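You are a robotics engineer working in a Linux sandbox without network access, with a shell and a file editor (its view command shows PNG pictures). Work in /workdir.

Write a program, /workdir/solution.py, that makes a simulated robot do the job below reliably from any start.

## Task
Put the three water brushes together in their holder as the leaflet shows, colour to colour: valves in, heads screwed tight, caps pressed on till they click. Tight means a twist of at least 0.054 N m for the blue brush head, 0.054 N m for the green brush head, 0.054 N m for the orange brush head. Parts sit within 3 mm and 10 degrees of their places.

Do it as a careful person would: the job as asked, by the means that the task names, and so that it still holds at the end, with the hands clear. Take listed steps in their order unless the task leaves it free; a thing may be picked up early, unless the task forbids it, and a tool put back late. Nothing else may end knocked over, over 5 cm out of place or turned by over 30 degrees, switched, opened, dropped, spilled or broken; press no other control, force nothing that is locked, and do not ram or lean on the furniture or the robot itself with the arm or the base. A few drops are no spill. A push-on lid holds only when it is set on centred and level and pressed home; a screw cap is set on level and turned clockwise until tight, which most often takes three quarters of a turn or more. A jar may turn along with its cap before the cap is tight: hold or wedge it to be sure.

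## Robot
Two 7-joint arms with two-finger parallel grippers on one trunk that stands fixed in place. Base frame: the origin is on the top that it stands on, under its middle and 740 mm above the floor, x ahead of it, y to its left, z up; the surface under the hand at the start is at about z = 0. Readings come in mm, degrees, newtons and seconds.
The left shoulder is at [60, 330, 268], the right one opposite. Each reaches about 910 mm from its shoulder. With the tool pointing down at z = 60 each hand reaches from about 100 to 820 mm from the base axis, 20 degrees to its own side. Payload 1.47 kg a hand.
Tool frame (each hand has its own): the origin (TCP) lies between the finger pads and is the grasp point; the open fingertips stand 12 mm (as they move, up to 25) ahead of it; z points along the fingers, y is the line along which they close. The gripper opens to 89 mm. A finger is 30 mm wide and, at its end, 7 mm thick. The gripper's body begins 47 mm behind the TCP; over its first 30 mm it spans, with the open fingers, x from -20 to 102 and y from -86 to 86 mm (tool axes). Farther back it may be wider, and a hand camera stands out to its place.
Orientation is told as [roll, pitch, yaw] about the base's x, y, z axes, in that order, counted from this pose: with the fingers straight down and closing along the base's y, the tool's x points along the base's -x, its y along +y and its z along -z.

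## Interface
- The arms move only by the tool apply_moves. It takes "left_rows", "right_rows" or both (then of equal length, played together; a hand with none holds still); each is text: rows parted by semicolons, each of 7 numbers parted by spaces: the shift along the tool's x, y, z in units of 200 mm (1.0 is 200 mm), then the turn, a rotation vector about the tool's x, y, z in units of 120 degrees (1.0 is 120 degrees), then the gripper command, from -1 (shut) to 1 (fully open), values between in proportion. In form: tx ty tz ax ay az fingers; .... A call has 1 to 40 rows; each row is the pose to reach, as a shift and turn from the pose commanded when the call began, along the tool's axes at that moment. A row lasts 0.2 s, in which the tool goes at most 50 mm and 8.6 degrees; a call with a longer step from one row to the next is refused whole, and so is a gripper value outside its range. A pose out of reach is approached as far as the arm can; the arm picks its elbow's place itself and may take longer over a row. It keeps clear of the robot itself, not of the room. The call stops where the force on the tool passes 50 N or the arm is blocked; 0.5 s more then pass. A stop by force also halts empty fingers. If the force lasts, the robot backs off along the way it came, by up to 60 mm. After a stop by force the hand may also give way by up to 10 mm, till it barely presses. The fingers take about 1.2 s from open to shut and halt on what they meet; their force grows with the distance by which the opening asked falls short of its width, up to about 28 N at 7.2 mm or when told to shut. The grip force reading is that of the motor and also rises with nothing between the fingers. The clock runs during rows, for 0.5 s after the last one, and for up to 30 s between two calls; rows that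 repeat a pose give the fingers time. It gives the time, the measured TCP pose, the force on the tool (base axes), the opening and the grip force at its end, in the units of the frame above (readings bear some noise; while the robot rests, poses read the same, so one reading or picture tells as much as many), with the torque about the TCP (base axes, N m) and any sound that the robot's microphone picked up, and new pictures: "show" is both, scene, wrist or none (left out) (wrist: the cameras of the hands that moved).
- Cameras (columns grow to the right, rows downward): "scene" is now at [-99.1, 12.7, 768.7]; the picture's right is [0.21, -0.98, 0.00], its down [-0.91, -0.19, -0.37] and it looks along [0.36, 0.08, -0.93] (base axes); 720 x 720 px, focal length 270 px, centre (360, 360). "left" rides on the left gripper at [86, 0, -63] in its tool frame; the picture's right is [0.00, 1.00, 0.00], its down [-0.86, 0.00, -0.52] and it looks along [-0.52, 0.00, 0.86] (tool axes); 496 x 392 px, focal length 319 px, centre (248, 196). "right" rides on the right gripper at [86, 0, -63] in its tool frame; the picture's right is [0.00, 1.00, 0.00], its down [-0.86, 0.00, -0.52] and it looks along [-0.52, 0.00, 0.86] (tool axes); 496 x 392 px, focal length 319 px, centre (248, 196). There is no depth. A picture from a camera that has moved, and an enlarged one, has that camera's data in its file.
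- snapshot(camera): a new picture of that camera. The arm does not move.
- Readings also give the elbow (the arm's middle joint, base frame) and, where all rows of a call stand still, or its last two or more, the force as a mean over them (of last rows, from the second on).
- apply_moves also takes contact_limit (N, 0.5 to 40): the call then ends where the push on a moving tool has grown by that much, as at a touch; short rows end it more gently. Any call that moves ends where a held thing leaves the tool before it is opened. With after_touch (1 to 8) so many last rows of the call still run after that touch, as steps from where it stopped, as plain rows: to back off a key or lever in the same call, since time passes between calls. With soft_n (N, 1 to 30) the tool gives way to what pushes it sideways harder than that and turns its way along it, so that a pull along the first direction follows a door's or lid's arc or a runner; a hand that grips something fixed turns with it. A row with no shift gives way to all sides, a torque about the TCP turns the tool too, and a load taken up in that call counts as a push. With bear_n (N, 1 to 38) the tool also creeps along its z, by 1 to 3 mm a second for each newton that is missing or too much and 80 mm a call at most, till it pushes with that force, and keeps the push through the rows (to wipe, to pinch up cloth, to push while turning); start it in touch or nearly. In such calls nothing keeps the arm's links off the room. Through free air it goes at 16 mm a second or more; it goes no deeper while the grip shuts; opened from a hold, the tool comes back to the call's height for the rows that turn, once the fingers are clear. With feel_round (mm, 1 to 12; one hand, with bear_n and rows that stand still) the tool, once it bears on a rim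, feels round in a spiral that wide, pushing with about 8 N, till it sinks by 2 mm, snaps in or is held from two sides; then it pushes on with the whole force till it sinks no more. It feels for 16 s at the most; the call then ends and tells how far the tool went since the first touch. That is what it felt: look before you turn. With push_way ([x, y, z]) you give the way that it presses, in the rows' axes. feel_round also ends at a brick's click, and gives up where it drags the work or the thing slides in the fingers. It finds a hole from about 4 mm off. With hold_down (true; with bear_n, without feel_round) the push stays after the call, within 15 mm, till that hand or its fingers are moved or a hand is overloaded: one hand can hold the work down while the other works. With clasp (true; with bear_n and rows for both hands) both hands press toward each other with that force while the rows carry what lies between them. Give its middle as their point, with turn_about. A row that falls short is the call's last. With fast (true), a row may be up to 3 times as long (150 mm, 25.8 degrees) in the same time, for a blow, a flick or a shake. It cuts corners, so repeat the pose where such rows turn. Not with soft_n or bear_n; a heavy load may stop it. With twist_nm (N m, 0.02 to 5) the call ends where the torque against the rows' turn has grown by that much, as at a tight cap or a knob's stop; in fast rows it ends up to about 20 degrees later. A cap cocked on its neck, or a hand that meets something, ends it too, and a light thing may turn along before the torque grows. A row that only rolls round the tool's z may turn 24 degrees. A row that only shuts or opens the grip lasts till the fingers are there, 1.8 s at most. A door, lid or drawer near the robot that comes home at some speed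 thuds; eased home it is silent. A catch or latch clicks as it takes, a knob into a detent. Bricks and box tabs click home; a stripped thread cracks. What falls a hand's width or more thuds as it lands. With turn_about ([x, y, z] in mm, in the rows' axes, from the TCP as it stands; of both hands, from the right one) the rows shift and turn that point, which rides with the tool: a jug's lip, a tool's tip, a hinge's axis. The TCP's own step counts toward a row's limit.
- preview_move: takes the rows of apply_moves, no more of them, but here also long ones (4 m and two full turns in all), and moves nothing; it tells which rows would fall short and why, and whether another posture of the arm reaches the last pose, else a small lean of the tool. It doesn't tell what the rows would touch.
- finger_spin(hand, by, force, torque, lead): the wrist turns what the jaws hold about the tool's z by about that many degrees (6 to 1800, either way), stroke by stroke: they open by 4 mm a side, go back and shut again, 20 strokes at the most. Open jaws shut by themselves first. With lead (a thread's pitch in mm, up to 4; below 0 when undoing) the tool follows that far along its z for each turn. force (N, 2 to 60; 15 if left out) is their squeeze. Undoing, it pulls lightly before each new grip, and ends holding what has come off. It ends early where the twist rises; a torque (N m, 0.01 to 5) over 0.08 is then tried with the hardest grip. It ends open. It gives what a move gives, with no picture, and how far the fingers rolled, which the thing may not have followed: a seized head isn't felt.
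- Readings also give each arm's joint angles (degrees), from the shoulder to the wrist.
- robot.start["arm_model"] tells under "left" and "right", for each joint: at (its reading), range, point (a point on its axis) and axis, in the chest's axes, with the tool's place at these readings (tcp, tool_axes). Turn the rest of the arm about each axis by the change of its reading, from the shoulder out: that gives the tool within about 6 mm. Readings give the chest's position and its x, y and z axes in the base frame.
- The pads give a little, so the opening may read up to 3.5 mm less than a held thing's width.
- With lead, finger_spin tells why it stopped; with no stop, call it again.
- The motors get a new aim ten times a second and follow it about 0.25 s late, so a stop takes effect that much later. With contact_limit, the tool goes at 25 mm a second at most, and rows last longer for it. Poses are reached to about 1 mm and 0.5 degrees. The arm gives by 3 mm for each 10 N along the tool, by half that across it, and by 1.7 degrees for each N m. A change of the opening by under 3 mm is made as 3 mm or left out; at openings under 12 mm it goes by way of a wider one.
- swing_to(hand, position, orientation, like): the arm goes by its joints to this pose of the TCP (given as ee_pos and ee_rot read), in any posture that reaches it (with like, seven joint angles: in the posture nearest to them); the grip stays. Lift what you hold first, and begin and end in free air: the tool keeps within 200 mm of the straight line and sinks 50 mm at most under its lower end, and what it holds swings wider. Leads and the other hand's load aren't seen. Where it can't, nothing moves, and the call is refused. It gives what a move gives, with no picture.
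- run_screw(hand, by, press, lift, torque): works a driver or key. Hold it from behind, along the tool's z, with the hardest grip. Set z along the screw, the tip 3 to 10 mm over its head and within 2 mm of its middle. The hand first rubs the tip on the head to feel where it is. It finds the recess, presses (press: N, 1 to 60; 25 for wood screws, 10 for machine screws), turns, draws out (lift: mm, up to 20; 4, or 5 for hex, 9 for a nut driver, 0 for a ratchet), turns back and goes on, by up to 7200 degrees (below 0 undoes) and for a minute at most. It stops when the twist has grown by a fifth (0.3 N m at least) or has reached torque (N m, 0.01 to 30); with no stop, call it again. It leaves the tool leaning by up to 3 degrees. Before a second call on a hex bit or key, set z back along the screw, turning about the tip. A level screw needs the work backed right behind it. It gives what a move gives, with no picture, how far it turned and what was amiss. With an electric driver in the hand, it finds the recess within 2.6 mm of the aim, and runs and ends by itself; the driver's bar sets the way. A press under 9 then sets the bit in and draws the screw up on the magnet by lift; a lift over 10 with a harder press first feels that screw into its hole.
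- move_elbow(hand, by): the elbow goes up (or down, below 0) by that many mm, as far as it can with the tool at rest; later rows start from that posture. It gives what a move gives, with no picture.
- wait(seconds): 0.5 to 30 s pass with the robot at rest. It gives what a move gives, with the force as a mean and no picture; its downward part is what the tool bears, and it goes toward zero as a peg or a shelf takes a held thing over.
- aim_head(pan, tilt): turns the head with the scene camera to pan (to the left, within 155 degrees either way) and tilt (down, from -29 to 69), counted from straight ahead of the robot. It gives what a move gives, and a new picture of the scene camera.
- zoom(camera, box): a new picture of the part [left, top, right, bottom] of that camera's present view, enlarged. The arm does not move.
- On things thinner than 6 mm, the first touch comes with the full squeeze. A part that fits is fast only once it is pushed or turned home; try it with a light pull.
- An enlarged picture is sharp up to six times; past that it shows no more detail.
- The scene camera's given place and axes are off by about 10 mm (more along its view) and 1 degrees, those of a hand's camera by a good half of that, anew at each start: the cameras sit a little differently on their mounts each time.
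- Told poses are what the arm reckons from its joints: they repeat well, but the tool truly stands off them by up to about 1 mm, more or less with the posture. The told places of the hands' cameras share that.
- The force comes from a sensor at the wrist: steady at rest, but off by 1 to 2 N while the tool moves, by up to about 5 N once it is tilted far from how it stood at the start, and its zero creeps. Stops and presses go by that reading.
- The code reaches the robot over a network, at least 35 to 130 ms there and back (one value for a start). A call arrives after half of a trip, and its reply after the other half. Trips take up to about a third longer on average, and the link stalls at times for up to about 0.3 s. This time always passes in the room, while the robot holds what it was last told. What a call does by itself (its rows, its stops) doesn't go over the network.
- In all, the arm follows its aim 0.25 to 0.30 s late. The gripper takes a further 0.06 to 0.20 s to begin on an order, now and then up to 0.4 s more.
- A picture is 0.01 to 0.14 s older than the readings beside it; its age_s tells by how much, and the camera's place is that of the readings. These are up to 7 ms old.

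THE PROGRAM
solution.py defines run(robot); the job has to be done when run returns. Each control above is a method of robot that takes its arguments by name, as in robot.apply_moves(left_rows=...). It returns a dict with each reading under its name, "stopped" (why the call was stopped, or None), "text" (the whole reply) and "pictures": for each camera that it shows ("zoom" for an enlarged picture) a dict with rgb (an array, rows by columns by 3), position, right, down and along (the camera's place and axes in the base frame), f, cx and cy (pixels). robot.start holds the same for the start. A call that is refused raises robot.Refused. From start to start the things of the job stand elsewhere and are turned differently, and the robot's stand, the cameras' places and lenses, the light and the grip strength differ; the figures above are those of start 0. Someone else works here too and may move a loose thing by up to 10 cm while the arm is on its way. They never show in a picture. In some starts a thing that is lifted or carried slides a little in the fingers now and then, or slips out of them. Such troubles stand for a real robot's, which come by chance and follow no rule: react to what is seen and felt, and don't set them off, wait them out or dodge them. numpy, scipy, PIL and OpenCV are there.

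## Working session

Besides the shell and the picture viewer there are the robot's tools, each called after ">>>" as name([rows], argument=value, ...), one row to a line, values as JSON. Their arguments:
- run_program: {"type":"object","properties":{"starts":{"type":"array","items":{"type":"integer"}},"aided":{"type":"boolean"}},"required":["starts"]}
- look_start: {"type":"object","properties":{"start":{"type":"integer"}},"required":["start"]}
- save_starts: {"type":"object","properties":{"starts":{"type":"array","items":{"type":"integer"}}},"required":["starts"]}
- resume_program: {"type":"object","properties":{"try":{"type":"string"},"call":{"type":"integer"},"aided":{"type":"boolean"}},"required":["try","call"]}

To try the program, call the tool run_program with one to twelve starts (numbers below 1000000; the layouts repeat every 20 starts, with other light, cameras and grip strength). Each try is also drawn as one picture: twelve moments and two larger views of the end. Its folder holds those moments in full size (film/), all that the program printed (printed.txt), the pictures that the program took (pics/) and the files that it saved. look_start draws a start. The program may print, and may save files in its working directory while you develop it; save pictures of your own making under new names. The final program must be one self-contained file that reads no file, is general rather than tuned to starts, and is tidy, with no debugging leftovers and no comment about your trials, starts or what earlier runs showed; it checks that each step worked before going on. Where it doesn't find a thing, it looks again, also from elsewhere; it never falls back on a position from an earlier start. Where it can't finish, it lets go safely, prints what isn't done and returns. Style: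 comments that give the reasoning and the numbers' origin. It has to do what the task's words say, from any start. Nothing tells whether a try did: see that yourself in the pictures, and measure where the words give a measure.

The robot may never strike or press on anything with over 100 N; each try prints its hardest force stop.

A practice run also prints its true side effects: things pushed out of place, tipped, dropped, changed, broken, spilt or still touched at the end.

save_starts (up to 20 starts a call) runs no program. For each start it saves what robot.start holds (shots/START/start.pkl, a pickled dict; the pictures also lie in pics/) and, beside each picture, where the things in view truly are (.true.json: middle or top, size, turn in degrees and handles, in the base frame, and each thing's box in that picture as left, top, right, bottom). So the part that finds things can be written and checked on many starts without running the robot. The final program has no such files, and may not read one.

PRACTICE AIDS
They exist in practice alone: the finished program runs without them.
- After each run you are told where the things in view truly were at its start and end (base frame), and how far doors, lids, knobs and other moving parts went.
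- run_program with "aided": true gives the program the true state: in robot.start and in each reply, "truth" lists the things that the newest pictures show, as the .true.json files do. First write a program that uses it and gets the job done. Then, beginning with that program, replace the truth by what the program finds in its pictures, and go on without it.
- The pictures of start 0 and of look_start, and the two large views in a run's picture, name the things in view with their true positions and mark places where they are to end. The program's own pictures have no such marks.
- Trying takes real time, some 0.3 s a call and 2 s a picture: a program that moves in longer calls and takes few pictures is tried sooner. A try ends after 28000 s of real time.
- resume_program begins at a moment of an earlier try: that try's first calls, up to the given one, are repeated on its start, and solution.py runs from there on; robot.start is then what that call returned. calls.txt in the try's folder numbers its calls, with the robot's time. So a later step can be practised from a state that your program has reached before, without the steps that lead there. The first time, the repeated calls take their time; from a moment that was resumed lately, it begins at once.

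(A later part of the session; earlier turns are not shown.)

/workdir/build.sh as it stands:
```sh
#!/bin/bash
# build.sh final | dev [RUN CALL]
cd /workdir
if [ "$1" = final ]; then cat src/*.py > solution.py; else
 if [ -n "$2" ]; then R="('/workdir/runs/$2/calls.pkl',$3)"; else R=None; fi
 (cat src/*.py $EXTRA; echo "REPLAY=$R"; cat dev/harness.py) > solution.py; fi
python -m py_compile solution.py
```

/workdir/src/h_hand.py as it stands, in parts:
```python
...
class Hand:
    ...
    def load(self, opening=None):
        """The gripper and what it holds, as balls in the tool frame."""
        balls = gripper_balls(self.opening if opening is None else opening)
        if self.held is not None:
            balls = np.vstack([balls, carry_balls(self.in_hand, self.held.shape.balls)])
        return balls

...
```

```bash
cd /workdir; cat src/j_scout.py dev/harness.py dev/data.py
```

```text
# ---------------------------------------------------------------------------------------------------
# Going round to look
# ---------------------------------------------------------------------------------------------------

# Where a camera stands (x, y, z) and the places (x, y) that it is aimed at. The first round covers the
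# table within the arms' reach twice over; the second looks from nearer the robot and from the sides.
ROUNDS = ([((x, y, 410), [(440, y), (210, y)]) for x, y in ((380, 340), (370, 170), (370, 30), (380, -140))],
          [((x, y, 360), [(x + 190, y), (x - 60, y + aside)])
           for x, y, aside in ((290, 420, 20), (230, 210, 0), (230, 20, 0), (260, -200, -60))])
SEEN = 0.5  # a part that is there has 0.6 or more of its outline on edges, one that is not below 0.45


class Scout:
    """Keeps the map of the table and the poses of the loose parts up to date."""

    def __init__(self, world, hands):
        self.world, self.hands = world, hands

    def by_reach(self, point):
        """The hands, the one on that side first. The work lies about 100 mm left of the robot's middle."""
        return self.hands if point[1] > 100 else self.hands[::-1]

    def wide_pictures(self, stations):
        pictures = []
        for eye, aims in stations:
            hand = self.by_reach(eye)[0]
            for aim in aims:
                posture, _ = hand.viewpoint(np.array(eye, float), (*aim, 0))
                if posture is not None:
                    hand.go_to(posture, FULL_OPENING)
                    pictures.append(hand.picture())
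        return pictures

    def set_up(self, pictures):
        """Learn the table's tint and the cameras' true places, and find the holder."""
        world, own = self.world, [[p for p in pictures if p.hand is hand] for hand in self.hands]
        table = np.dstack([MAP_POINTS, np.zeros(MAP_SHAPE)])[50:210:4, 75:435:4]  # mostly bare, near the robot
        for hand, some in zip(self.hands, own):
            hand.table_tint = np.median(np.vstack([tint(p.sample(p.rgb, p.project(table)))[p.inside(p.project(table))]
                                                   for p in some]), 0)
            calibrate(hand, some)
        holder = find_fixture(PATCHES, 2 * HOLDER_HALF[2], pictures, world, range(0, 360, 6))
        if holder is not None:
            add_holder(world, holder)
            board = find_fixture(BOARD, BOARD_HALF[2], pictures, world, range(0, 180, 6))
            landmarks = [(outline_of(PATCHES), holder)] + [(outline_of(BOARD), board)] * (board is not None)
            for hand, some in zip(self.hands, own):
                calibrate(hand, some, landmarks, world.hidden)
            add_holder(world, find_fixture(PATCHES, 2 * HOLDER_HALF[2], pictures, world, range(0, 360, 6)))

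    def survey(self, wanted):
        """Map the table, check the known parts and find the lost ones; look from elsewhere for the wanted ones."""
        world, pictures = self.world, []
        for stations in ROUNDS:
            pictures += self.wide_pictures(stations)
            if world.holder is None:
                self.set_up(pictures)
            if world.holder is None:
                continue
            world.boxes = {name: box for name, box in world.boxes.items() if not name.startswith(("board", "peg"))}
            board = find_fixture(BOARD, BOARD_HALF[2], pictures, world, range(0, 180, 6))
            if board is not None:
                add_board(world, board, pictures)
            for part in world.parts:
                if part.pose is not None and not part.seated:
                    if fit_part(part, part.pose, pictures, world.hidden, (1, 1, 2), (2.5, 1.5))[1] < SEEN:
                        part.pose = None
            map_table(world, pictures)
            self.find_lost(Search(pictures, world))
            map_clutter(world)
            if all(part.pose is not None for part in wanted):
                return
        raise Setback("the holder is not to be seen" if world.holder is None else
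                      "not to be seen: " + ", ".join(str(part) for part in wanted if part.pose is None))

    def find_lost(self, search):
        """Give each lost part its likeliest place, then go and look closely; if it is not there, try the next."""
        held, choices = [hand.held for hand in self.hands], {}
        lost = [part for part in self.world.parts if part.pose is None and part not in held]
        for part in sorted(lost, key=lambda one: one.kind == "valve"):  # other parts have dark spots too
            choices[part] = []
            for score, foot, yaw in search.spots(part):
                place, support = best_pose(part, foot, yaw, search.pictures, self.world)
                choices[part].append((support + score / 2, place))
                if support > 0.7 and score > 0.55:
                    break
            choices[part].sort(key=lambda choice: -choice[0])
            part.pose = choices[part][0][1] if choices[part] else None
        for part in sorted((one for one in lost if one.pose is not None), key=lambda one: -one.middle[1]):
            if self.inspect(part):
                continue
            first = carry(choices[part][0][1], [part.shape.length / 2 * UP])[0]
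            for _, foot, yaw in [spot for spot in search.spots(part) if np.linalg.norm(spot[1] - first) > 20][:4]:
                part.pose, support = best_pose(part, foot, yaw, search.pictures, self.world)
                if support > 0.3 and self.inspect(part):
                    break
                part.pose = None

    def close_picture(self, middle, reach, azimuth, brush=None):
        """An enlarged picture of what lies within reach of a point, from aslant if that view is free."""
        options = []
        probes = middle + box_corners((0.4 * reach, 0.4 * reach, 0))
        for hand, (swing, rise) in itertools.product(self.by_reach(middle),
                                                     ((40, 55), (-40, 55), (0, 62), (40, 72), (-40, 72), (0, 85))):
            eye = middle + 260 * unit(heading(azimuth + swing) + UP * np.tan(np.radians(rise)))
            posture, cost = hand.viewpoint(eye, middle)
            options.append((cost + 8 * self.world.blocked(probes, eye, brush).mean(), hand, posture))
            if options[-1][0] < 3:
                break
        _, hand, posture = min(options, key=lambda option: option[0])
        if posture is None:
            raise Setback("no camera can be brought near")
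        hand.go_to(posture, FULL_OPENING)
        return hand.picture(middle + reach * np.vstack([np.eye(3), -np.eye(3)]))

    def inspect(self, part, doubt=0.0):
        """Look at a part from both ends and set its pose right; forget it if it is not within doubt mm of there."""
        world, middle, yaw = self.world, part.middle, part.yaw
        pictures = [self.close_picture(middle, part.shape.length / 2 + 14 + doubt, yaw + side) for side in (0, 180)]
        feet = [middle] + [middle + doubt * heading(angle) for angle in range(0, 360, 60) if doubt]
        fits = [fit_part(part, part.pose, pictures, world.hidden, (3, 2, 8), (4, 2.5, 1.5, 1, 0.7))]
        for foot in feet:
            fits.append(best_pose(part, np.r_[foot[:2], world.ground(foot[:2])], yaw, pictures, world))
            if fits[-1][1] > 0.75:
                break
        place, support = likeliest(part, fits)
        part.pose = bedded(part.shape, place, world) if support > SEEN else None
        return support > SEEN

# ======== dev harness (not part of the final program) ========
import pickle as _pk, sys as _sys, time as _time, os as _os, traceback as _tb
_job = run
def note(what,**kw):
    f=lambda v: np.round(v,2).tolist() if not isinstance(v,(str,type(None))) else v
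    print('*',what,' '.join(f'{k}={f(v)}' for k,v in kw.items()))
def _short(v):
    if isinstance(v,str): return v if len(v)<60 else '%d rows, last %s'%(v.count(';')+1,v.split(';')[-1])
    if isinstance(v,(list,tuple)): return [round(x,1) for x in v]
    return v
class _Rec:
    def __init__(s,robot,replay=None):
        s._r=robot; s.Refused=robot.Refused; s.n=0; s.replay=replay or []; s.truth={}; s.f=open('calls.pkl','wb')
        s.start=s.replay[0][2] if s.replay else robot.start
        s._keep('start',{},s.start)
    def _keep(s,name,kw,rep):
        r=rep
        if isinstance(rep,dict):
            for t in rep.get('truth') or []: s.truth[t['name']]=t
            r=dict(rep); r['pictures']={k:{a:(cv2.imencode('.png',b)[1] if a=='rgb' else b) for a,b in p.items()} for k,p in (rep.get('pictures') or {}).items()}
        _pk.dump((name,kw,r),s.f); s.f.flush()
    def __getattr__(s,name):
        def f(**kw):
            s.n+=1
            try:
                if s.n<len(s.replay):
                    nm,k0,rep=s.replay[s.n]
                    if nm!=name: print('REPLAY MISMATCH',s.n,nm,name); raise SystemExit
                    if isinstance(rep,str): raise s.Refused(rep)
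                else: rep=getattr(s._r,name)(**kw)
            except s.Refused as e:
                s._keep(name,kw,str(e)); print('  #%d %s REFUSED %s'%(s.n,name,e)); raise
            s._keep(name,kw,rep)
            h=kw.get('hand') or kw.get('camera') or ('left' if 'left_rows' in kw else 'right')
            if name in('snapshot','zoom'): print('  #%d %s %s'%(s.n,name,h))
            else:
                extra=[l for l in rep['text'].split('\n') if not l.startswith(('stopped','t:','left_','right_','chest','left joints','right joints','head pan','truth'))]
                print('  #%d t%.0f %s %s'%(s.n,rep['t'],name[:6],h[0]),rep[h+'_ee_pos'],rep[h+'_ee_rot'],'F',rep[h+'_contact_force'],'Tz',rep[h+'_torque'][2],'w',rep[h+'_grip_width'],'q',[round(x) for x in rep[h+'_joint angles']],
                      {k:_short(v) for k,v in kw.items() if k not in('hand','position','orientation','left_rows','right_rows','push_way')} or '',(rep['stopped'] or '')[:140],extra or '')
            return rep
        return f
def load_calls(path,upto=None):
    out=[]
    with open(path,'rb') as f:
        while upto is None or len(out)<=upto:
            try: c=_pk.load(f)
            except Exception: break
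            if isinstance(c[2],dict):
                for p in c[2]['pictures'].values(): p['rgb']=cv2.imdecode(p['rgb'],1)
            out.append(c)
    return out
def run(robot):
    out=_sys.stdout; _sys.stdout=open('log.txt','w',buffering=1); t0=_time.process_time()
    global REC
    REC=_Rec(robot,load_calls(*REPLAY) if REPLAY else None)
    try: _job(REC)
    except Exception: _tb.print_exc(file=_sys.stdout)
    print('cpu',round(_time.process_time()-t0)); _sys.stdout.flush()
    out.write(''.join([l for l in open('log.txt') if not l.startswith(('  ','*','Done'))][-8:])[-700:]); _sys.stdout=out
import glob,pickle,numpy as np,cv2,os
SRC=''.join(open(f).read() for f in sorted(glob.glob('/workdir/src/*.py')))
exec(SRC)
np.set_printoptions(precision=2,suppress=True,linewidth=190)
def load_calls(path):
    out=[]
    with open(path,'rb') as f:
        while True:
            try: c=pickle.load(f)
            except Exception: break
            if isinstance(c[2],dict):
                for p in c[2]['pictures'].values(): p['rgb']=cv2.imdecode(p['rgb'],1)
            out.append(c)
    return out
def survey(n):
    C=load_calls(f'/workdir/runs/0{13 if n<10 else 14}_start{n}/calls.pkl'); wide=[];zoom=[];truth={}; rd=dict(C[0][2])
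    for name,kw,r in C:
        if not isinstance(r,dict): continue
        rd.update(r)
        for t in r.get('truth') or []: truth[(t['name'],*np.round(np.array(t['centre'][:2])/1))]=t
        if name=='snapshot': wide.append((kw['camera'],r['pictures'][kw['camera']],dict(rd)))
        if name=='zoom': zoom.append((kw['camera'],r['pictures']['zoom'],dict(rd)))
    T=[]
    for t in truth.values():
        if not any(u['name']==t['name'] and np.linalg.norm(np.subtract(u['centre'],t['centre']))<9 for u in T): T.append(t)
    return C[0][2],wide,zoom,T

class FakeRobot:
    def __init__(s,start): s.start=start
def rig(start):
    rd=dict(start); world=World(); r=FakeRobot(start)
    L,R=[Hand(r,n,rd,world) for n in('left','right')]; L.other,R.other=R,L; world.pedestals=[L.arm.shoulder,R.arm.shoulder]
    return rd,world,{'left':L,'right':R}
def pictures_of(n):
    st,wide,zoom,T=survey(n); rd,world,H=rig(st); W=[];Z=[]
    for out,src in((W,wide),(Z,zoom)):
        for h,p,r in src: rd.update(r); out.append(Picture(p,H[h]))
    for h in H.values():
        own=[p for p in W if p.hand is h]
        g=np.dstack([MAP_POINTS,np.zeros(MAP_SHAPE)])[50:210:4,75:435:4]
        h.table_tint=np.median(np.vstack([tint(p.sample(p.rgb,p.project(g)))[p.inside(p.project(g))] for p in own]),0)
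        calibrate(h,own)
    return world,H,W,Z,T
def loadw(n):
    world,H,W,Z,T=pictures_of(n); w,cal=pickle.load(open(f'/tmp/w{n}.pkl','rb'))
    world.__dict__.update(w.__dict__); world.parts=[]
    for k,h in H.items(): h.camera_error,h.table_tint=cal[k]
    return world,H,W,Z,T
def overlay(p,shape,P,size=240,r=None,col=(255,0,255)):
    c=p.project(carry(P,[(0,0,shape.length/2)]))[0]; r=r or (shape.length/2+8)*p.focal/np.linalg.norm(P[:3,3]-p.camera[:3,3]); S=size/2/r
    im=cv2.warpAffine(p.rgb,np.array([[S,0,size/2-S*c[0]],[0,S,size/2-S*c[1]]]),(size,size),flags=cv2.INTER_CUBIC).clip(0,255).astype(np.uint8)
    for _,pts,_ in outline_of(shape.pieces,shape.mark)(P,p):
        for a in (p.project(carry(P,pts))-c)*S+size/2: cv2.circle(im,(int(round(a[0])),int(round(a[1]))),0,col,-1)
    return im
def sheet(ims,cols,path='/workdir/pics/m.png'):
    ims=ims+[ims[0]*0]*(-len(ims)%cols)
    cv2.imwrite(path,np.vstack([np.hstack(ims[i:i+cols]) for i in range(0,len(ims),cols)])[...,::-1])
def note(*a,**k): pass
```

```bash
cd /workdir; cat src/k_job.py
```

```text
# ---------------------------------------------------------------------------------------------------
# The job
# ---------------------------------------------------------------------------------------------------

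KINDS = ("barrel", "valve", "head", "cap")  # the leaflet's steps
FINE = (4, 2.5, 1.5, 0.8, 0.5)  # reaches of a fit in close pictures
THREAD_PITCH, THREAD_RISE = 1.5, 4.4  # a head stands this much higher before its three turns
TIGHT = 0.12  # N m: twice what is asked, since the wrist reads to 0.01 only; a head bears 0.3
# For each kind: how far above its seat a part is surely in, and the step in which the mouth is searched for.
ENTRY = {"barrel": (20, 1.5), "valve": (5, 0.8), "head": (THREAD_RISE + 4, 1.0), "cap": (6, 1.2)}
# The camera judges depth (x) worse than sideways (y), so the search goes mainly along its line of sight.
SEARCH = ((0, 0), (1, 0), (-1, 0), (2, 0), (-2, 0), (0, 1), (0, -1), (3, 0), (-3, 0))


class Job:
    def __init__(self, robot):
        self.world, readings = World(), dict(robot.start)
        self.hands = [Hand(robot, name, readings, self.world) for name in ("left", "right")]
        self.hands[0].other, self.hands[1].other = self.hands[::-1]
        self.world.pedestals = [hand.arm.shoulder for hand in self.hands]
        for hand in self.hands:  # the walls are no nearer than where the arms are
            self.world.walls = np.maximum(self.world.walls, (hand.body()[:, :2] + hand.body()[:, 3:]).max(0) + 15)
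        self.world.parts = [Part(kind, colour) for kind in KINDS for colour in COLOURS]
        self.scout = Scout(self.world, self.hands)
        self.finished, self.clicked = [], []

    # Taking and putting down

    def pick(self, part, grasp):
        """Look at the part once more from close by, grip it and lift it."""
        hand, world, shape = grasp.hand, self.world, part.shape
        hand.go_to(grasp.posture, grasp.opening)
        pictures = hand.look_both_ways(carry(part.pose, shape.bounds(9)))
        hidden = functools.partial(world.hidden, brush=part.colour)
        fits = [fit_part(part, part.pose, pictures, hidden, (2, 2, 3), FINE, slack=0.1)]
        if part.kind == "cap":  # its ends are much alike, and here they are seen best
            reverse = part.pose @ shift(z=shape.length) @ turn(x=180)
            fits.append(fit_part(part, reverse, pictures, hidden, (2, 2, 3), FINE, slack=0.1))
        place, support = likeliest(part, fits)
        note(f"look {part}", support=[f[1] for f in fits], moved=(inverse(part.pose) @ place)[:3, 3], turned=rotation_vector(inverse(part.pose) @ place))
        if support < SEEN:
            part.pose = None
            raise Setback(f"the {part} is not where it was")
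        tool = place @ grasp.tool
        if np.linalg.norm(tool[:3, 3] - (part.pose @ grasp.tool)[:3, 3]) > 5:
            part.pose = bedded(shape, place, world)
            raise Setback(f"the {part} lies otherwise than was planned for")
        hand.way_out = shift(*STAND_OFF * grasp.way) @ tool
        hand.line(shift(*(shape.radius + 20) * grasp.way) @ tool, step=15, rest=1)
        hand.line(shift(*6 * grasp.way) @ tool, step=3, contact_limit=5)
        if not hand.readings["stopped"]:
            hand.line(tool, step=1.5, rest=1, contact_limit=5)
        if np.linalg.norm(hand.tool[:3, 3] - tool[:3, 3]) > 2.5:
            hand.back_out()
            self.scout.inspect(part, doubt=6)
            raise Setback(f"the fingers met something on their way to the {part}")
        hand.grip(0)
        if not -3.5 < hand.opening - 2 * shape.radius < 2.5:
            hand.grip(grasp.opening)
            hand.back_out()
            self.scout.inspect(part, doubt=6)
            raise Setback(f"the fingers did not shut on the {part} as they should")
        # The pads have brought the part's axis into the plane between them.
        in_hand = inverse(hand.tool) @ place
        axis = in_hand[:3, 2] * (1, 0, 1)
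        toward_hand = np.cross((0, 1, 0), axis) * np.sign(np.cross((0, 1, 0), axis) @ self.hand_side(part, grasp))
        hand.held, hand.in_hand, part.pose = part, frame(in_hand[:3, 3] * (1, 0, 1), axis, toward_hand), None
        hand.back_out()

    @staticmethod
    def hand_side(part, grasp):
        """In the tool frame, the x axis of the part's frame in which the hold was drawn up."""
        return min((inverse(hold.tool) for hold in holds(part.kind)),
                   key=lambda one: np.abs(one[:3, 2:] - inverse(grasp.tool)[:3, 2:]).sum())[:3, 0]

    def look_in_hand(self, hand, picture):
        """Find how the held part sits now: it may have slid or turned between the pads."""
        part, shape = hand.held, hand.held.shape
        start, pivot = hand.tool @ hand.in_hand, np.clip(inverse(hand.in_hand)[2, 3] - 15, *shape.grip)
        outline = outline_of(shape.pieces)

        def hidden(points, _):
            return self.world.hidden(points, picture, part.colour)

        # One picture tells little of the depth (x), so that is trusted from the pick unless the part has moved.
        place, support = fit(outline, start, [picture], (0.15, 0.3, 1, 0.5, 2, 0.5), FINE, hidden, pivot, 0.02)
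        change = inverse(start) @ place
        note(f"in hand {part}", support=support, moved=change[:3, 3], turned=rotation_vector(change))
        if support < 0.7 or np.linalg.norm(change[:3, 3]) > 1.2 or tilt_of(change) > 3:
            starts = [varied(start, (0, 0, slide, 0, lean, 0), pivot) for slide in (0, -7, 7) for lean in (0, -15, 15)]
            place, support = max([(place, support)] + [
                fit(outline, one, [picture], (3, 0.3, 5, 0.5, 12, 0.5), (7, 5) + FINE, hidden, pivot, 0.02)
                for one in starts], key=lambda found: found[1])
            change = inverse(start) @ place
            note(f"in hand again {part}", support=support, moved=change[:3, 3], turned=rotation_vector(change))
        if support < 0.4:
            raise Setback(f"the {part} is not seen well in the fingers")
        hand.in_hand = inverse(hand.tool) @ place

    def release(self, hand, place):
        part, hand.held = hand.held, None
        part.pose = place
        hand.grip(2 * part.shape.radius + 10)

    def put_aside(self, hand):
        """Put the held part down on free table."""
        part = hand.held
        place, posture = plan_putting_aside(hand, part, self.hands)
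        hand.go_to(posture)
        with contextlib.suppress(Setback):
            self.look_in_hand(hand, hand.picture(carry(hand.tool @ hand.in_hand, part.shape.bounds(10))))
        if hand.held is None:
            raise Setback(f"the {part} has slipped out of the fingers")
        tool = place @ inverse(hand.in_hand)
        hand.way_out = shift(z=STAND_OFF) @ tool
        hand.line(shift(z=14) @ tool, step=15)
        hand.line(shift(z=-3) @ tool, step=1.2, contact_limit=4)
        self.release(hand, place)
        hand.back_out()
        self.scout.inspect(part, doubt=8)

    def drag(self, part):
        """Draw a part away from what it lies against."""
        hand, posture, tool, stroke, after = plan_drag(part, self.hands)
        note(f"drag {part}", stroke=stroke)
        hand.go_to(posture, 0)
        pictures = hand.look_both_ways(carry(part.pose, part.shape.bounds(9)))
        place, support = fit_part(part, part.pose, pictures, self.world.hidden, (2, 2, 3), FINE, slack=0.1)
        if support < SEEN:
            part.pose = None
            raise Setback(f"the {part} is not where it was")
        tool = shift(*carry(place, [part.shape.length / 2 * UP])[0] - part.middle) @ tool
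        hand.way_out = shift(z=STAND_OFF) @ tool
        hand.line(shift(z=10) @ tool, step=15)
        hand.line(shift(z=-5) @ tool, step=1.2, contact_limit=4)
        if hand.readings["stopped"] and hand.tool[2, 3] < tool[2, 3] + 4:
            hand.line(shift(z=-1.5) @ hand.tool)  # the arm gives 3 mm for 10 N, so this bears with 5 N
            hand.line(shift(*stroke) @ hand.tool, step=2, contact_limit=10)
            part.pose, hand.way_out = after, shift(z=STAND_OFF) @ hand.tool
        hand.back_out()
        self.scout.inspect(part, doubt=8)

    def free_up(self, part):
        """Move a part that cannot be gripped in a way fit for setting it in: one drag, or one carry."""
        grasp = plan_grasp(part, self.hands)
        if grasp is None:
            self.drag(part)
            return False
        self.pick(part, grasp)
        self.put_aside(grasp.hand)
        return True

    def awkward_parts(self):
        """Go through the job in thought, to find the parts that will be out of reach when their turn comes."""
        awkward = []
        with contextlib.ExitStack() as thought:
            for part in self.world.parts:
                if part.pose is not None and plan_grasp(part, self.hands, self.world.seat(part)) is None:
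                    awkward.append(part)
                thought.enter_context(imagined(part, self.world.seat(part)))
        return awkward

    # Setting in

    def stack(self, colour):
        """The seated parts of a brush as one body in its barrel's frame; at first, the holder's patches."""
        parts = [part for part in self.world.parts if part.seated and part.colour == colour]
        if not parts:
            socket = (COLOURS.index(colour) - 1) * SOCKET_PITCH
            return [(name, corners + (0, -socket, SOCKET_DEPTH)) for name, corners in PATCHES]
        return [(name, corners + part.shape.seat * UP) for part in parts for name, corners in part.shape.pieces]

    def look_at_stack(self, part, base, pictures, play):
        """The pose of the socket's floor under the brush that a part belongs to, which may be play mm off."""
        hidden = functools.partial(self.world.hidden, brush=part.colour)
        lean = 0.1 if part.kind == "barrel" else play / 2  # the socket lets a barrel lean and turn a little
        place, support = fit(outline_of(self.stack(part.colour)), base, pictures, (play, play, play, lean, lean, 6 * lean),
                             FINE, hidden, part.shape.seat + part.shape.sinks, 0.08)
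        mouth = (part.shape.seat + part.shape.sinks) * UP
        note(f"stack {part}", support=support, moved=carry(place, [mouth])[0] - carry(base, [mouth])[0], turned=rotation_vector(inverse(base) @ place))
        if support < 0.4:
            raise Setback(f"the place for the {part} is not seen well")
        return place

    def set_in(self, hand):
        """Bring the held part over its seat, line it up by sight, lower it till it is in, and let go."""
        part, world, shape = hand.held, self.world, hand.held.shape
        spin, posture, _ = plan_setting(hand, part, inverse(hand.in_hand), world.seat(part))
        if posture is None:
            raise Setback(f"the {part} cannot be set in as it is held")
        hand.go_to(posture)
        base = world.seat(part) @ shift(z=-shape.seat)
        mouth = (shape.seat + shape.sinks) * UP
        view = box_corners((28, 30, 0) if part.kind == "barrel" else (14, 14, 18)) + mouth - (part.kind != "barrel") * 12 * UP
        pictures = hand.look_both_ways(carry(base, view))
        base = self.look_at_stack(part, base, pictures, 2)
        self.look_in_hand(hand, hand.picture(carry(hand.tool @ hand.in_hand, shape.bounds(10))))
        sure, step = ENTRY[part.kind]

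        def tool_at(height, offset=(0, 0)):
            seat = pose(world.holder[:3, :3], carry(base, [mouth])[0] - shape.sinks * UP)
            return seat @ spin @ shift(*offset, height) @ inverse(hand.in_hand)

        for offset in step * np.array(SEARCH):
            hand.way_out = tool_at(shape.sinks + 35)
            hand.settle(tool_at(shape.sinks + 7, offset))
            picture = hand.picture(np.vstack([carry(base, view), carry(hand.tool @ hand.in_hand, shape.bounds(4, 0, 25))]))
            self.look_in_hand(hand, picture)
            base = self.look_at_stack(part, base, [picture], 0.3)
            hand.settle(tool_at(shape.sinks + 2.5, offset))
            hand.line(tool_at(-0.5, offset), step=1.3, contact_limit=4.5)
            height = hand.tool[2, 3] - tool_at(0)[2, 3]
            note(f"peck {part}", offset=offset, height=height, heard=hand.readings.get("heard"))
            if height < sure:
                break
        else:
            raise Setback(f"the {part} does not go in")
        if "snap" in str(hand.readings.get("heard")):
            self.clicked.append(part)
        hand.way_out = hand.tool @ shift(z=-STAND_OFF)
        self.release(hand, world.seat(part))
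        hand.back_out()
        self.check_seated(hand, part, base, sure)

    def height_over_seat(self, part, base, pictures):
        """Fit a part on its brush's axis: how far above its seat it is, its pose, and the support."""
        hidden = functools.partial(self.world.hidden, brush=part.colour)
        seat = base @ shift(z=part.shape.seat)
        place, support = max((fit_part(part, seat @ shift(z=z), pictures, hidden, (0.8, 4, 2), FINE, slack=0.1)
                              for z in np.arange(0, part.shape.sinks + 3, 6)), key=lambda found: found[1])
        return (inverse(seat) @ place)[2, 3], place, support

    def check_seated(self, hand, part, base, within):
        pictures = hand.look_both_ways(carry(base @ shift(z=part.shape.seat), part.shape.bounds(12)))
        height, place, support = self.height_over_seat(part, base, pictures)
        note(f"seated {part}", height=height, support=support, off=(inverse(base) @ place)[:2, 3], tilt=tilt_of(place))
        part.pose = place if support > 0.4 else None
        if part.pose is None or height > within:
            raise Setback(f"the {part} has not stayed in its place")
        part.seated = True

    # Making fast

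    def from_above(self, place, tip_height, opening):
        """Bring a hand over a seated part, fingers down: the hand, and its pose with the tips at that height."""
        options, load = [], gripper_balls(opening)
        for hand, yaw in itertools.product(self.hands, range(0, 360, 45)):
            tool = frame(carry(place, [(tip_height + fingertip(opening)) * UP])[0], -UP, heading(yaw))
            posture, cost = hand.postures([shift(z=STAND_OFF) @ tool, tool], load)
            if posture is not None:
                cost += crowding(self.world.clearance(carry_balls(tool, load[load[:, 3] > 6])), 25)
                cost += 0.3 * posture[6] ** 2 + 0.1 * np.abs(posture - hand.q).sum()  # the wrist needs room to roll
                options.append((cost + 2 * (not hand.other.parked), hand, posture, tool))
        if not options:
            raise Setback("no hand can get above the holder")
        _, hand, posture, tool = min(options, key=lambda option: option[0])
        hand.go_to(posture, opening)
        return hand, tool

    def screw_tight(self, head):
        """Spin the head down its thread, then try it with a twist of its own."""
        hand, tool = self.from_above(head.pose, 7, 34)
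        pictures = hand.look_both_ways(carry(head.pose, head.shape.bounds(9)))
        hidden = functools.partial(self.world.hidden, brush=head.colour)
        place, support = fit_part(head, head.pose, pictures, hidden, (2, 2, 1), FINE, slack=0.1)
        note(f"top look {head}", support=support, moved=place[:3, 3] - head.pose[:3, 3])
        if support < 0.4:
            raise Setback(f"the {head} is not seen on its barrel")
        tool = shift(*place[:3, 3] - head.pose[:3, 3]) @ tool
        hand.way_out = shift(z=STAND_OFF) @ tool
        hand.line(tool, step=6, rest=1, contact_limit=6)
        try:
            if hand.readings["stopped"]:
                raise Setback(f"the fingers met something on their way to the {head}")
            for _ in range(4):
                hand.call("finger_spin", may_stop=True, hand=hand.name, by=1440, lead=THREAD_PITCH, torque=TIGHT)
                note("spun", rolled=hand.readings.get("fingers rolled"), z=hand.tool[2, 3] - tool[2, 3])
                if self.is_tight(hand, head):
                    break
            else:
                raise Setback(f"the {head} does not get tight")
        finally:
            hand.grip(34)
            hand.back_out()

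    @staticmethod
    def is_tight(hand, head):
        """Clockwise is a positive roll. The barrel first turns by its play in the socket, about 11 degrees."""
        if hand.q[6] * hand.arm.axes_sign > np.radians(100):
            hand.line(hand.tool @ turn(z=-70))
        hand.grip(0)
        if abs(hand.opening - 2 * head.shape.radius) > 3.5:
            raise Setback(f"the {head} is not between the fingers")
        before = hand.read("torque")[2]
        hand.line(hand.tool @ turn(z=45), degrees=2, twist_nm=TIGHT)
        twist = abs(hand.read("torque")[2] - before)
        note("twist", twist=twist, stopped=hand.readings["stopped"])
        tight = bool(hand.readings["stopped"])
        hand.grip(34)
        return tight

    def press_home(self, cap):
        """Push on the cap with the shut fingertips, a step at a time, till it clicks."""
        hand, tool = self.from_above(cap.pose, cap.shape.length, 0)
        hand.way_out = shift(z=STAND_OFF) @ tool
        hand.line(shift(z=7) @ tool, step=15, rest=2)
        idle, push = hand.read("contact_force")[2], 0.0
        try:
            hand.line(shift(z=-5) @ tool, step=1, contact_limit=4)
            if not hand.readings["stopped"]:
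                raise Setback(f"the {cap} is not felt on its brush")
            heard = str(hand.readings.get("heard"))
            # Push fits take up to 35 N, and the robot stops by itself at 50 N.
            for _ in range(14):
                if "snap" in heard or push > 39:
                    break
                hand.line(hand.tool @ shift(z=1.2), rest=2)
                push, heard = hand.read("contact_force")[2] - idle, heard + str(hand.readings.get("heard"))
            note("press", push=push, heard=heard)
        finally:
            hand.back_out()
        if "snap" not in heard and cap not in self.clicked:
            raise Setback(f"the {cap} has not clicked")

    # The whole

    def recover(self):
        """After a setback: get the fingers out, and put down what they still hold."""
        for hand in self.hands:
            hand.back_out()
            if hand.held is not None:
                self.put_aside(hand)

    def persist(self, part, step, tries):
        """Repeat a step, which tells when it has reached its end; gives whether it has."""
        setbacks = 0
        for _ in range(tries + 8):
            try:
                self.recover()
                if step(part):
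                    return True
            except Setback as setback:
                print(f"Setback: {setback}")
                part.failures += 1
                setbacks += 1
                if setbacks == tries:
                    break
        return False

    def make_room(self, part):
        if part.pose is None:
            self.scout.survey([part])
        return self.free_up(part)

    def mount(self, part):
        if not part.seated:
            if part.pose is None:
                self.scout.survey([part])
            grasp = plan_grasp(part, self.hands, self.world.seat(part))
            if grasp is None:
                self.free_up(part)
                return False
            self.pick(part, grasp)
            self.set_in(grasp.hand)
        if part.kind == "head":
            self.screw_tight(part)
        if part.kind == "cap":
            self.press_home(part)
        part.pose = self.world.seat(part)
        return True

    def assemble(self):
        parts = self.world.parts
        self.persist(parts[0], lambda _: self.scout.survey(parts) or True, 2)
        if self.world.holder is None:
            return
        # While no brush stands in the holder there is more room to move such parts.
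        for part in self.awkward_parts():
            self.persist(part, self.make_room, 3)
        for k, part in enumerate(parts):
            beneath = parts[k - len(COLOURS)] if k >= len(COLOURS) else None
            if (beneath is None or beneath in self.finished) and self.persist(part, self.mount, 6):
                self.finished.append(part)
                print(f"Done: {part}")

    def leave(self):
        with contextlib.suppress(Setback):
            self.recover()
        for hand in self.hands:
            with contextlib.suppress(Setback):
                hand.park()


def run(robot):
    job = Job(robot)
    try:
        job.assemble()
    finally:
        job.leave()
    missing = [str(part) for part in job.world.parts if part not in job.finished]
    print("Not done: " + ", ".join(missing) if missing else "All three brushes are put together.")
```

```bash
cd /workdir; export OMP_NUM_THREADS=1; cat > /tmp/a.py <<'E'
import pickle,numpy as np
f=open('/workdir/runs/013_start3/calls.pkl','rb')
n=0
while n<12:
    c=pickle.load(f); n+=1
    if c[0]=='snapshot':
        p=list(c[2]['pictures'].values())[0]
        print({k:repr(v) for k,v in p.items() if k!='rgb'}); print(list(c[2].keys())); break
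E
python /tmp/a.py; grep -rh heard runs/011*/log.txt | head -3 | cut -c1-400; ./build.sh dev
```

```text
{'position': 'array([379.5, 340.4, 408.3])', 'right': 'array([ 9.895e-01, -3.000e-04,  1.446e-01])', 'down': 'array([-4.e-04, -1.e+00,  9.e-04])', 'along': 'array([ 1.447e-01, -9.000e-04, -9.895e-01])', 'f': '318.9', 'cx': '248.0', 'cy': '196.0', 'age_s': '0.049'}
['stopped', 'text', 'taken', 'truth', 'pictures']
press20 t 432.4 [368.9, 196.9, 179.2] [0.6, -0.5, -59.9] F [-1.0, 0.8, 20.5] T [0.17, 0.12, 0.01] w 0.0 20.9 q [-13, -28, 35, 148, 19, 57, 128]  ['heard: snap']
```

>>> run_program(starts=[3], aided=true)

```text
start 3: the program ran to its end; ended at 1162 s after 768 calls; force stops 0; side effects: none; picture: runs/015_start3/film.png
truly, at the start (base frame, mm): blue brush barrel middle [246.0, 353.0, 8.0], turned -105.0 degrees; flow valve middle [125.0, -71.0, 9.0], turned 113.0 degrees; green brush barrel middle [446.0, 338.0, 8.0], turned -101.0 degrees; flow valve middle [441.0, -99.0, 9.0], turned 78.0 degrees; orange brush barrel middle [285.0, 279.0, 8.0], turned -119.0 degrees; flow valve middle [177.0, 71.0, 9.0], turned -27.0 degrees; blue brush head middle [217.0, -36.0, 8.0], turned 18.0 degrees; blue brush cap middle [265.0, -194.0, 10.0], turned 47.0 degrees; green brush head middle [198.0, 4.0, 8.0], turned -60.0 degrees; green brush cap middle [410.0, 68.0, 10.0], turned 15.0 degrees; orange brush head middle [449.0, 20.0, 8.0], turned -177.0 degrees; orange brush cap middle [294.0, 235.0, 10.0], turned 35.0 degrees; water brush leaflet middle [610.0, 68.0, 133.0], turned -84.0 degrees; peg board middle [335.0, -86.0, 11.0], turned -89.0 degrees; palette disc middle [385.0, -378.0, 18.0], turned -90.0 degrees
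truly, at the end (base frame, mm): blue brush barrel middle [365.0, 198.0, 56.0], turned -180.0 degrees; flow valve middle [365.0, 198.0, 104.0], turned 59.0 degrees; green brush barrel middle [365.0, 140.0, 56.0], turned 179.0 degrees; flow valve middle [365.0, 83.0, 104.0], turned 108.0 degrees; orange brush barrel middle [365.0, 82.0, 56.0], turned -94.0 degrees; flow valve middle [365.0, 140.0, 104.0], turned -67.0 degrees; blue brush head middle [218.0, -37.0, 8.0], turned 17.0 degrees; green brush head middle [365.0, 140.0, 124.0], turned 90.0 degrees; green brush cap middle [410.0, 68.0, 10.0], turned 15.0 degrees; orange brush head middle [365.0, 82.0, 120.0], turned -157.0 degrees; orange brush cap middle [293.0, 234.0, 10.0], turned 36.0 degrees; peg board middle [335.0, -86.0, 11.0], turned -89.0 degrees; water brush leaflet middle [610.0, 68.0, 133.0], turned -84.0 degrees
Setback: the arm fell short of its aim
Setback: the arm fell short of its aim
Setback: the arm fell short of its aim
Setback: the arm fell short of its aim
Setback: the arm fell short of its aim
Setback: the arm fell short of its aim
Not done: green head, blue head, orange cap, green cap, blue cap
cpu 161
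```

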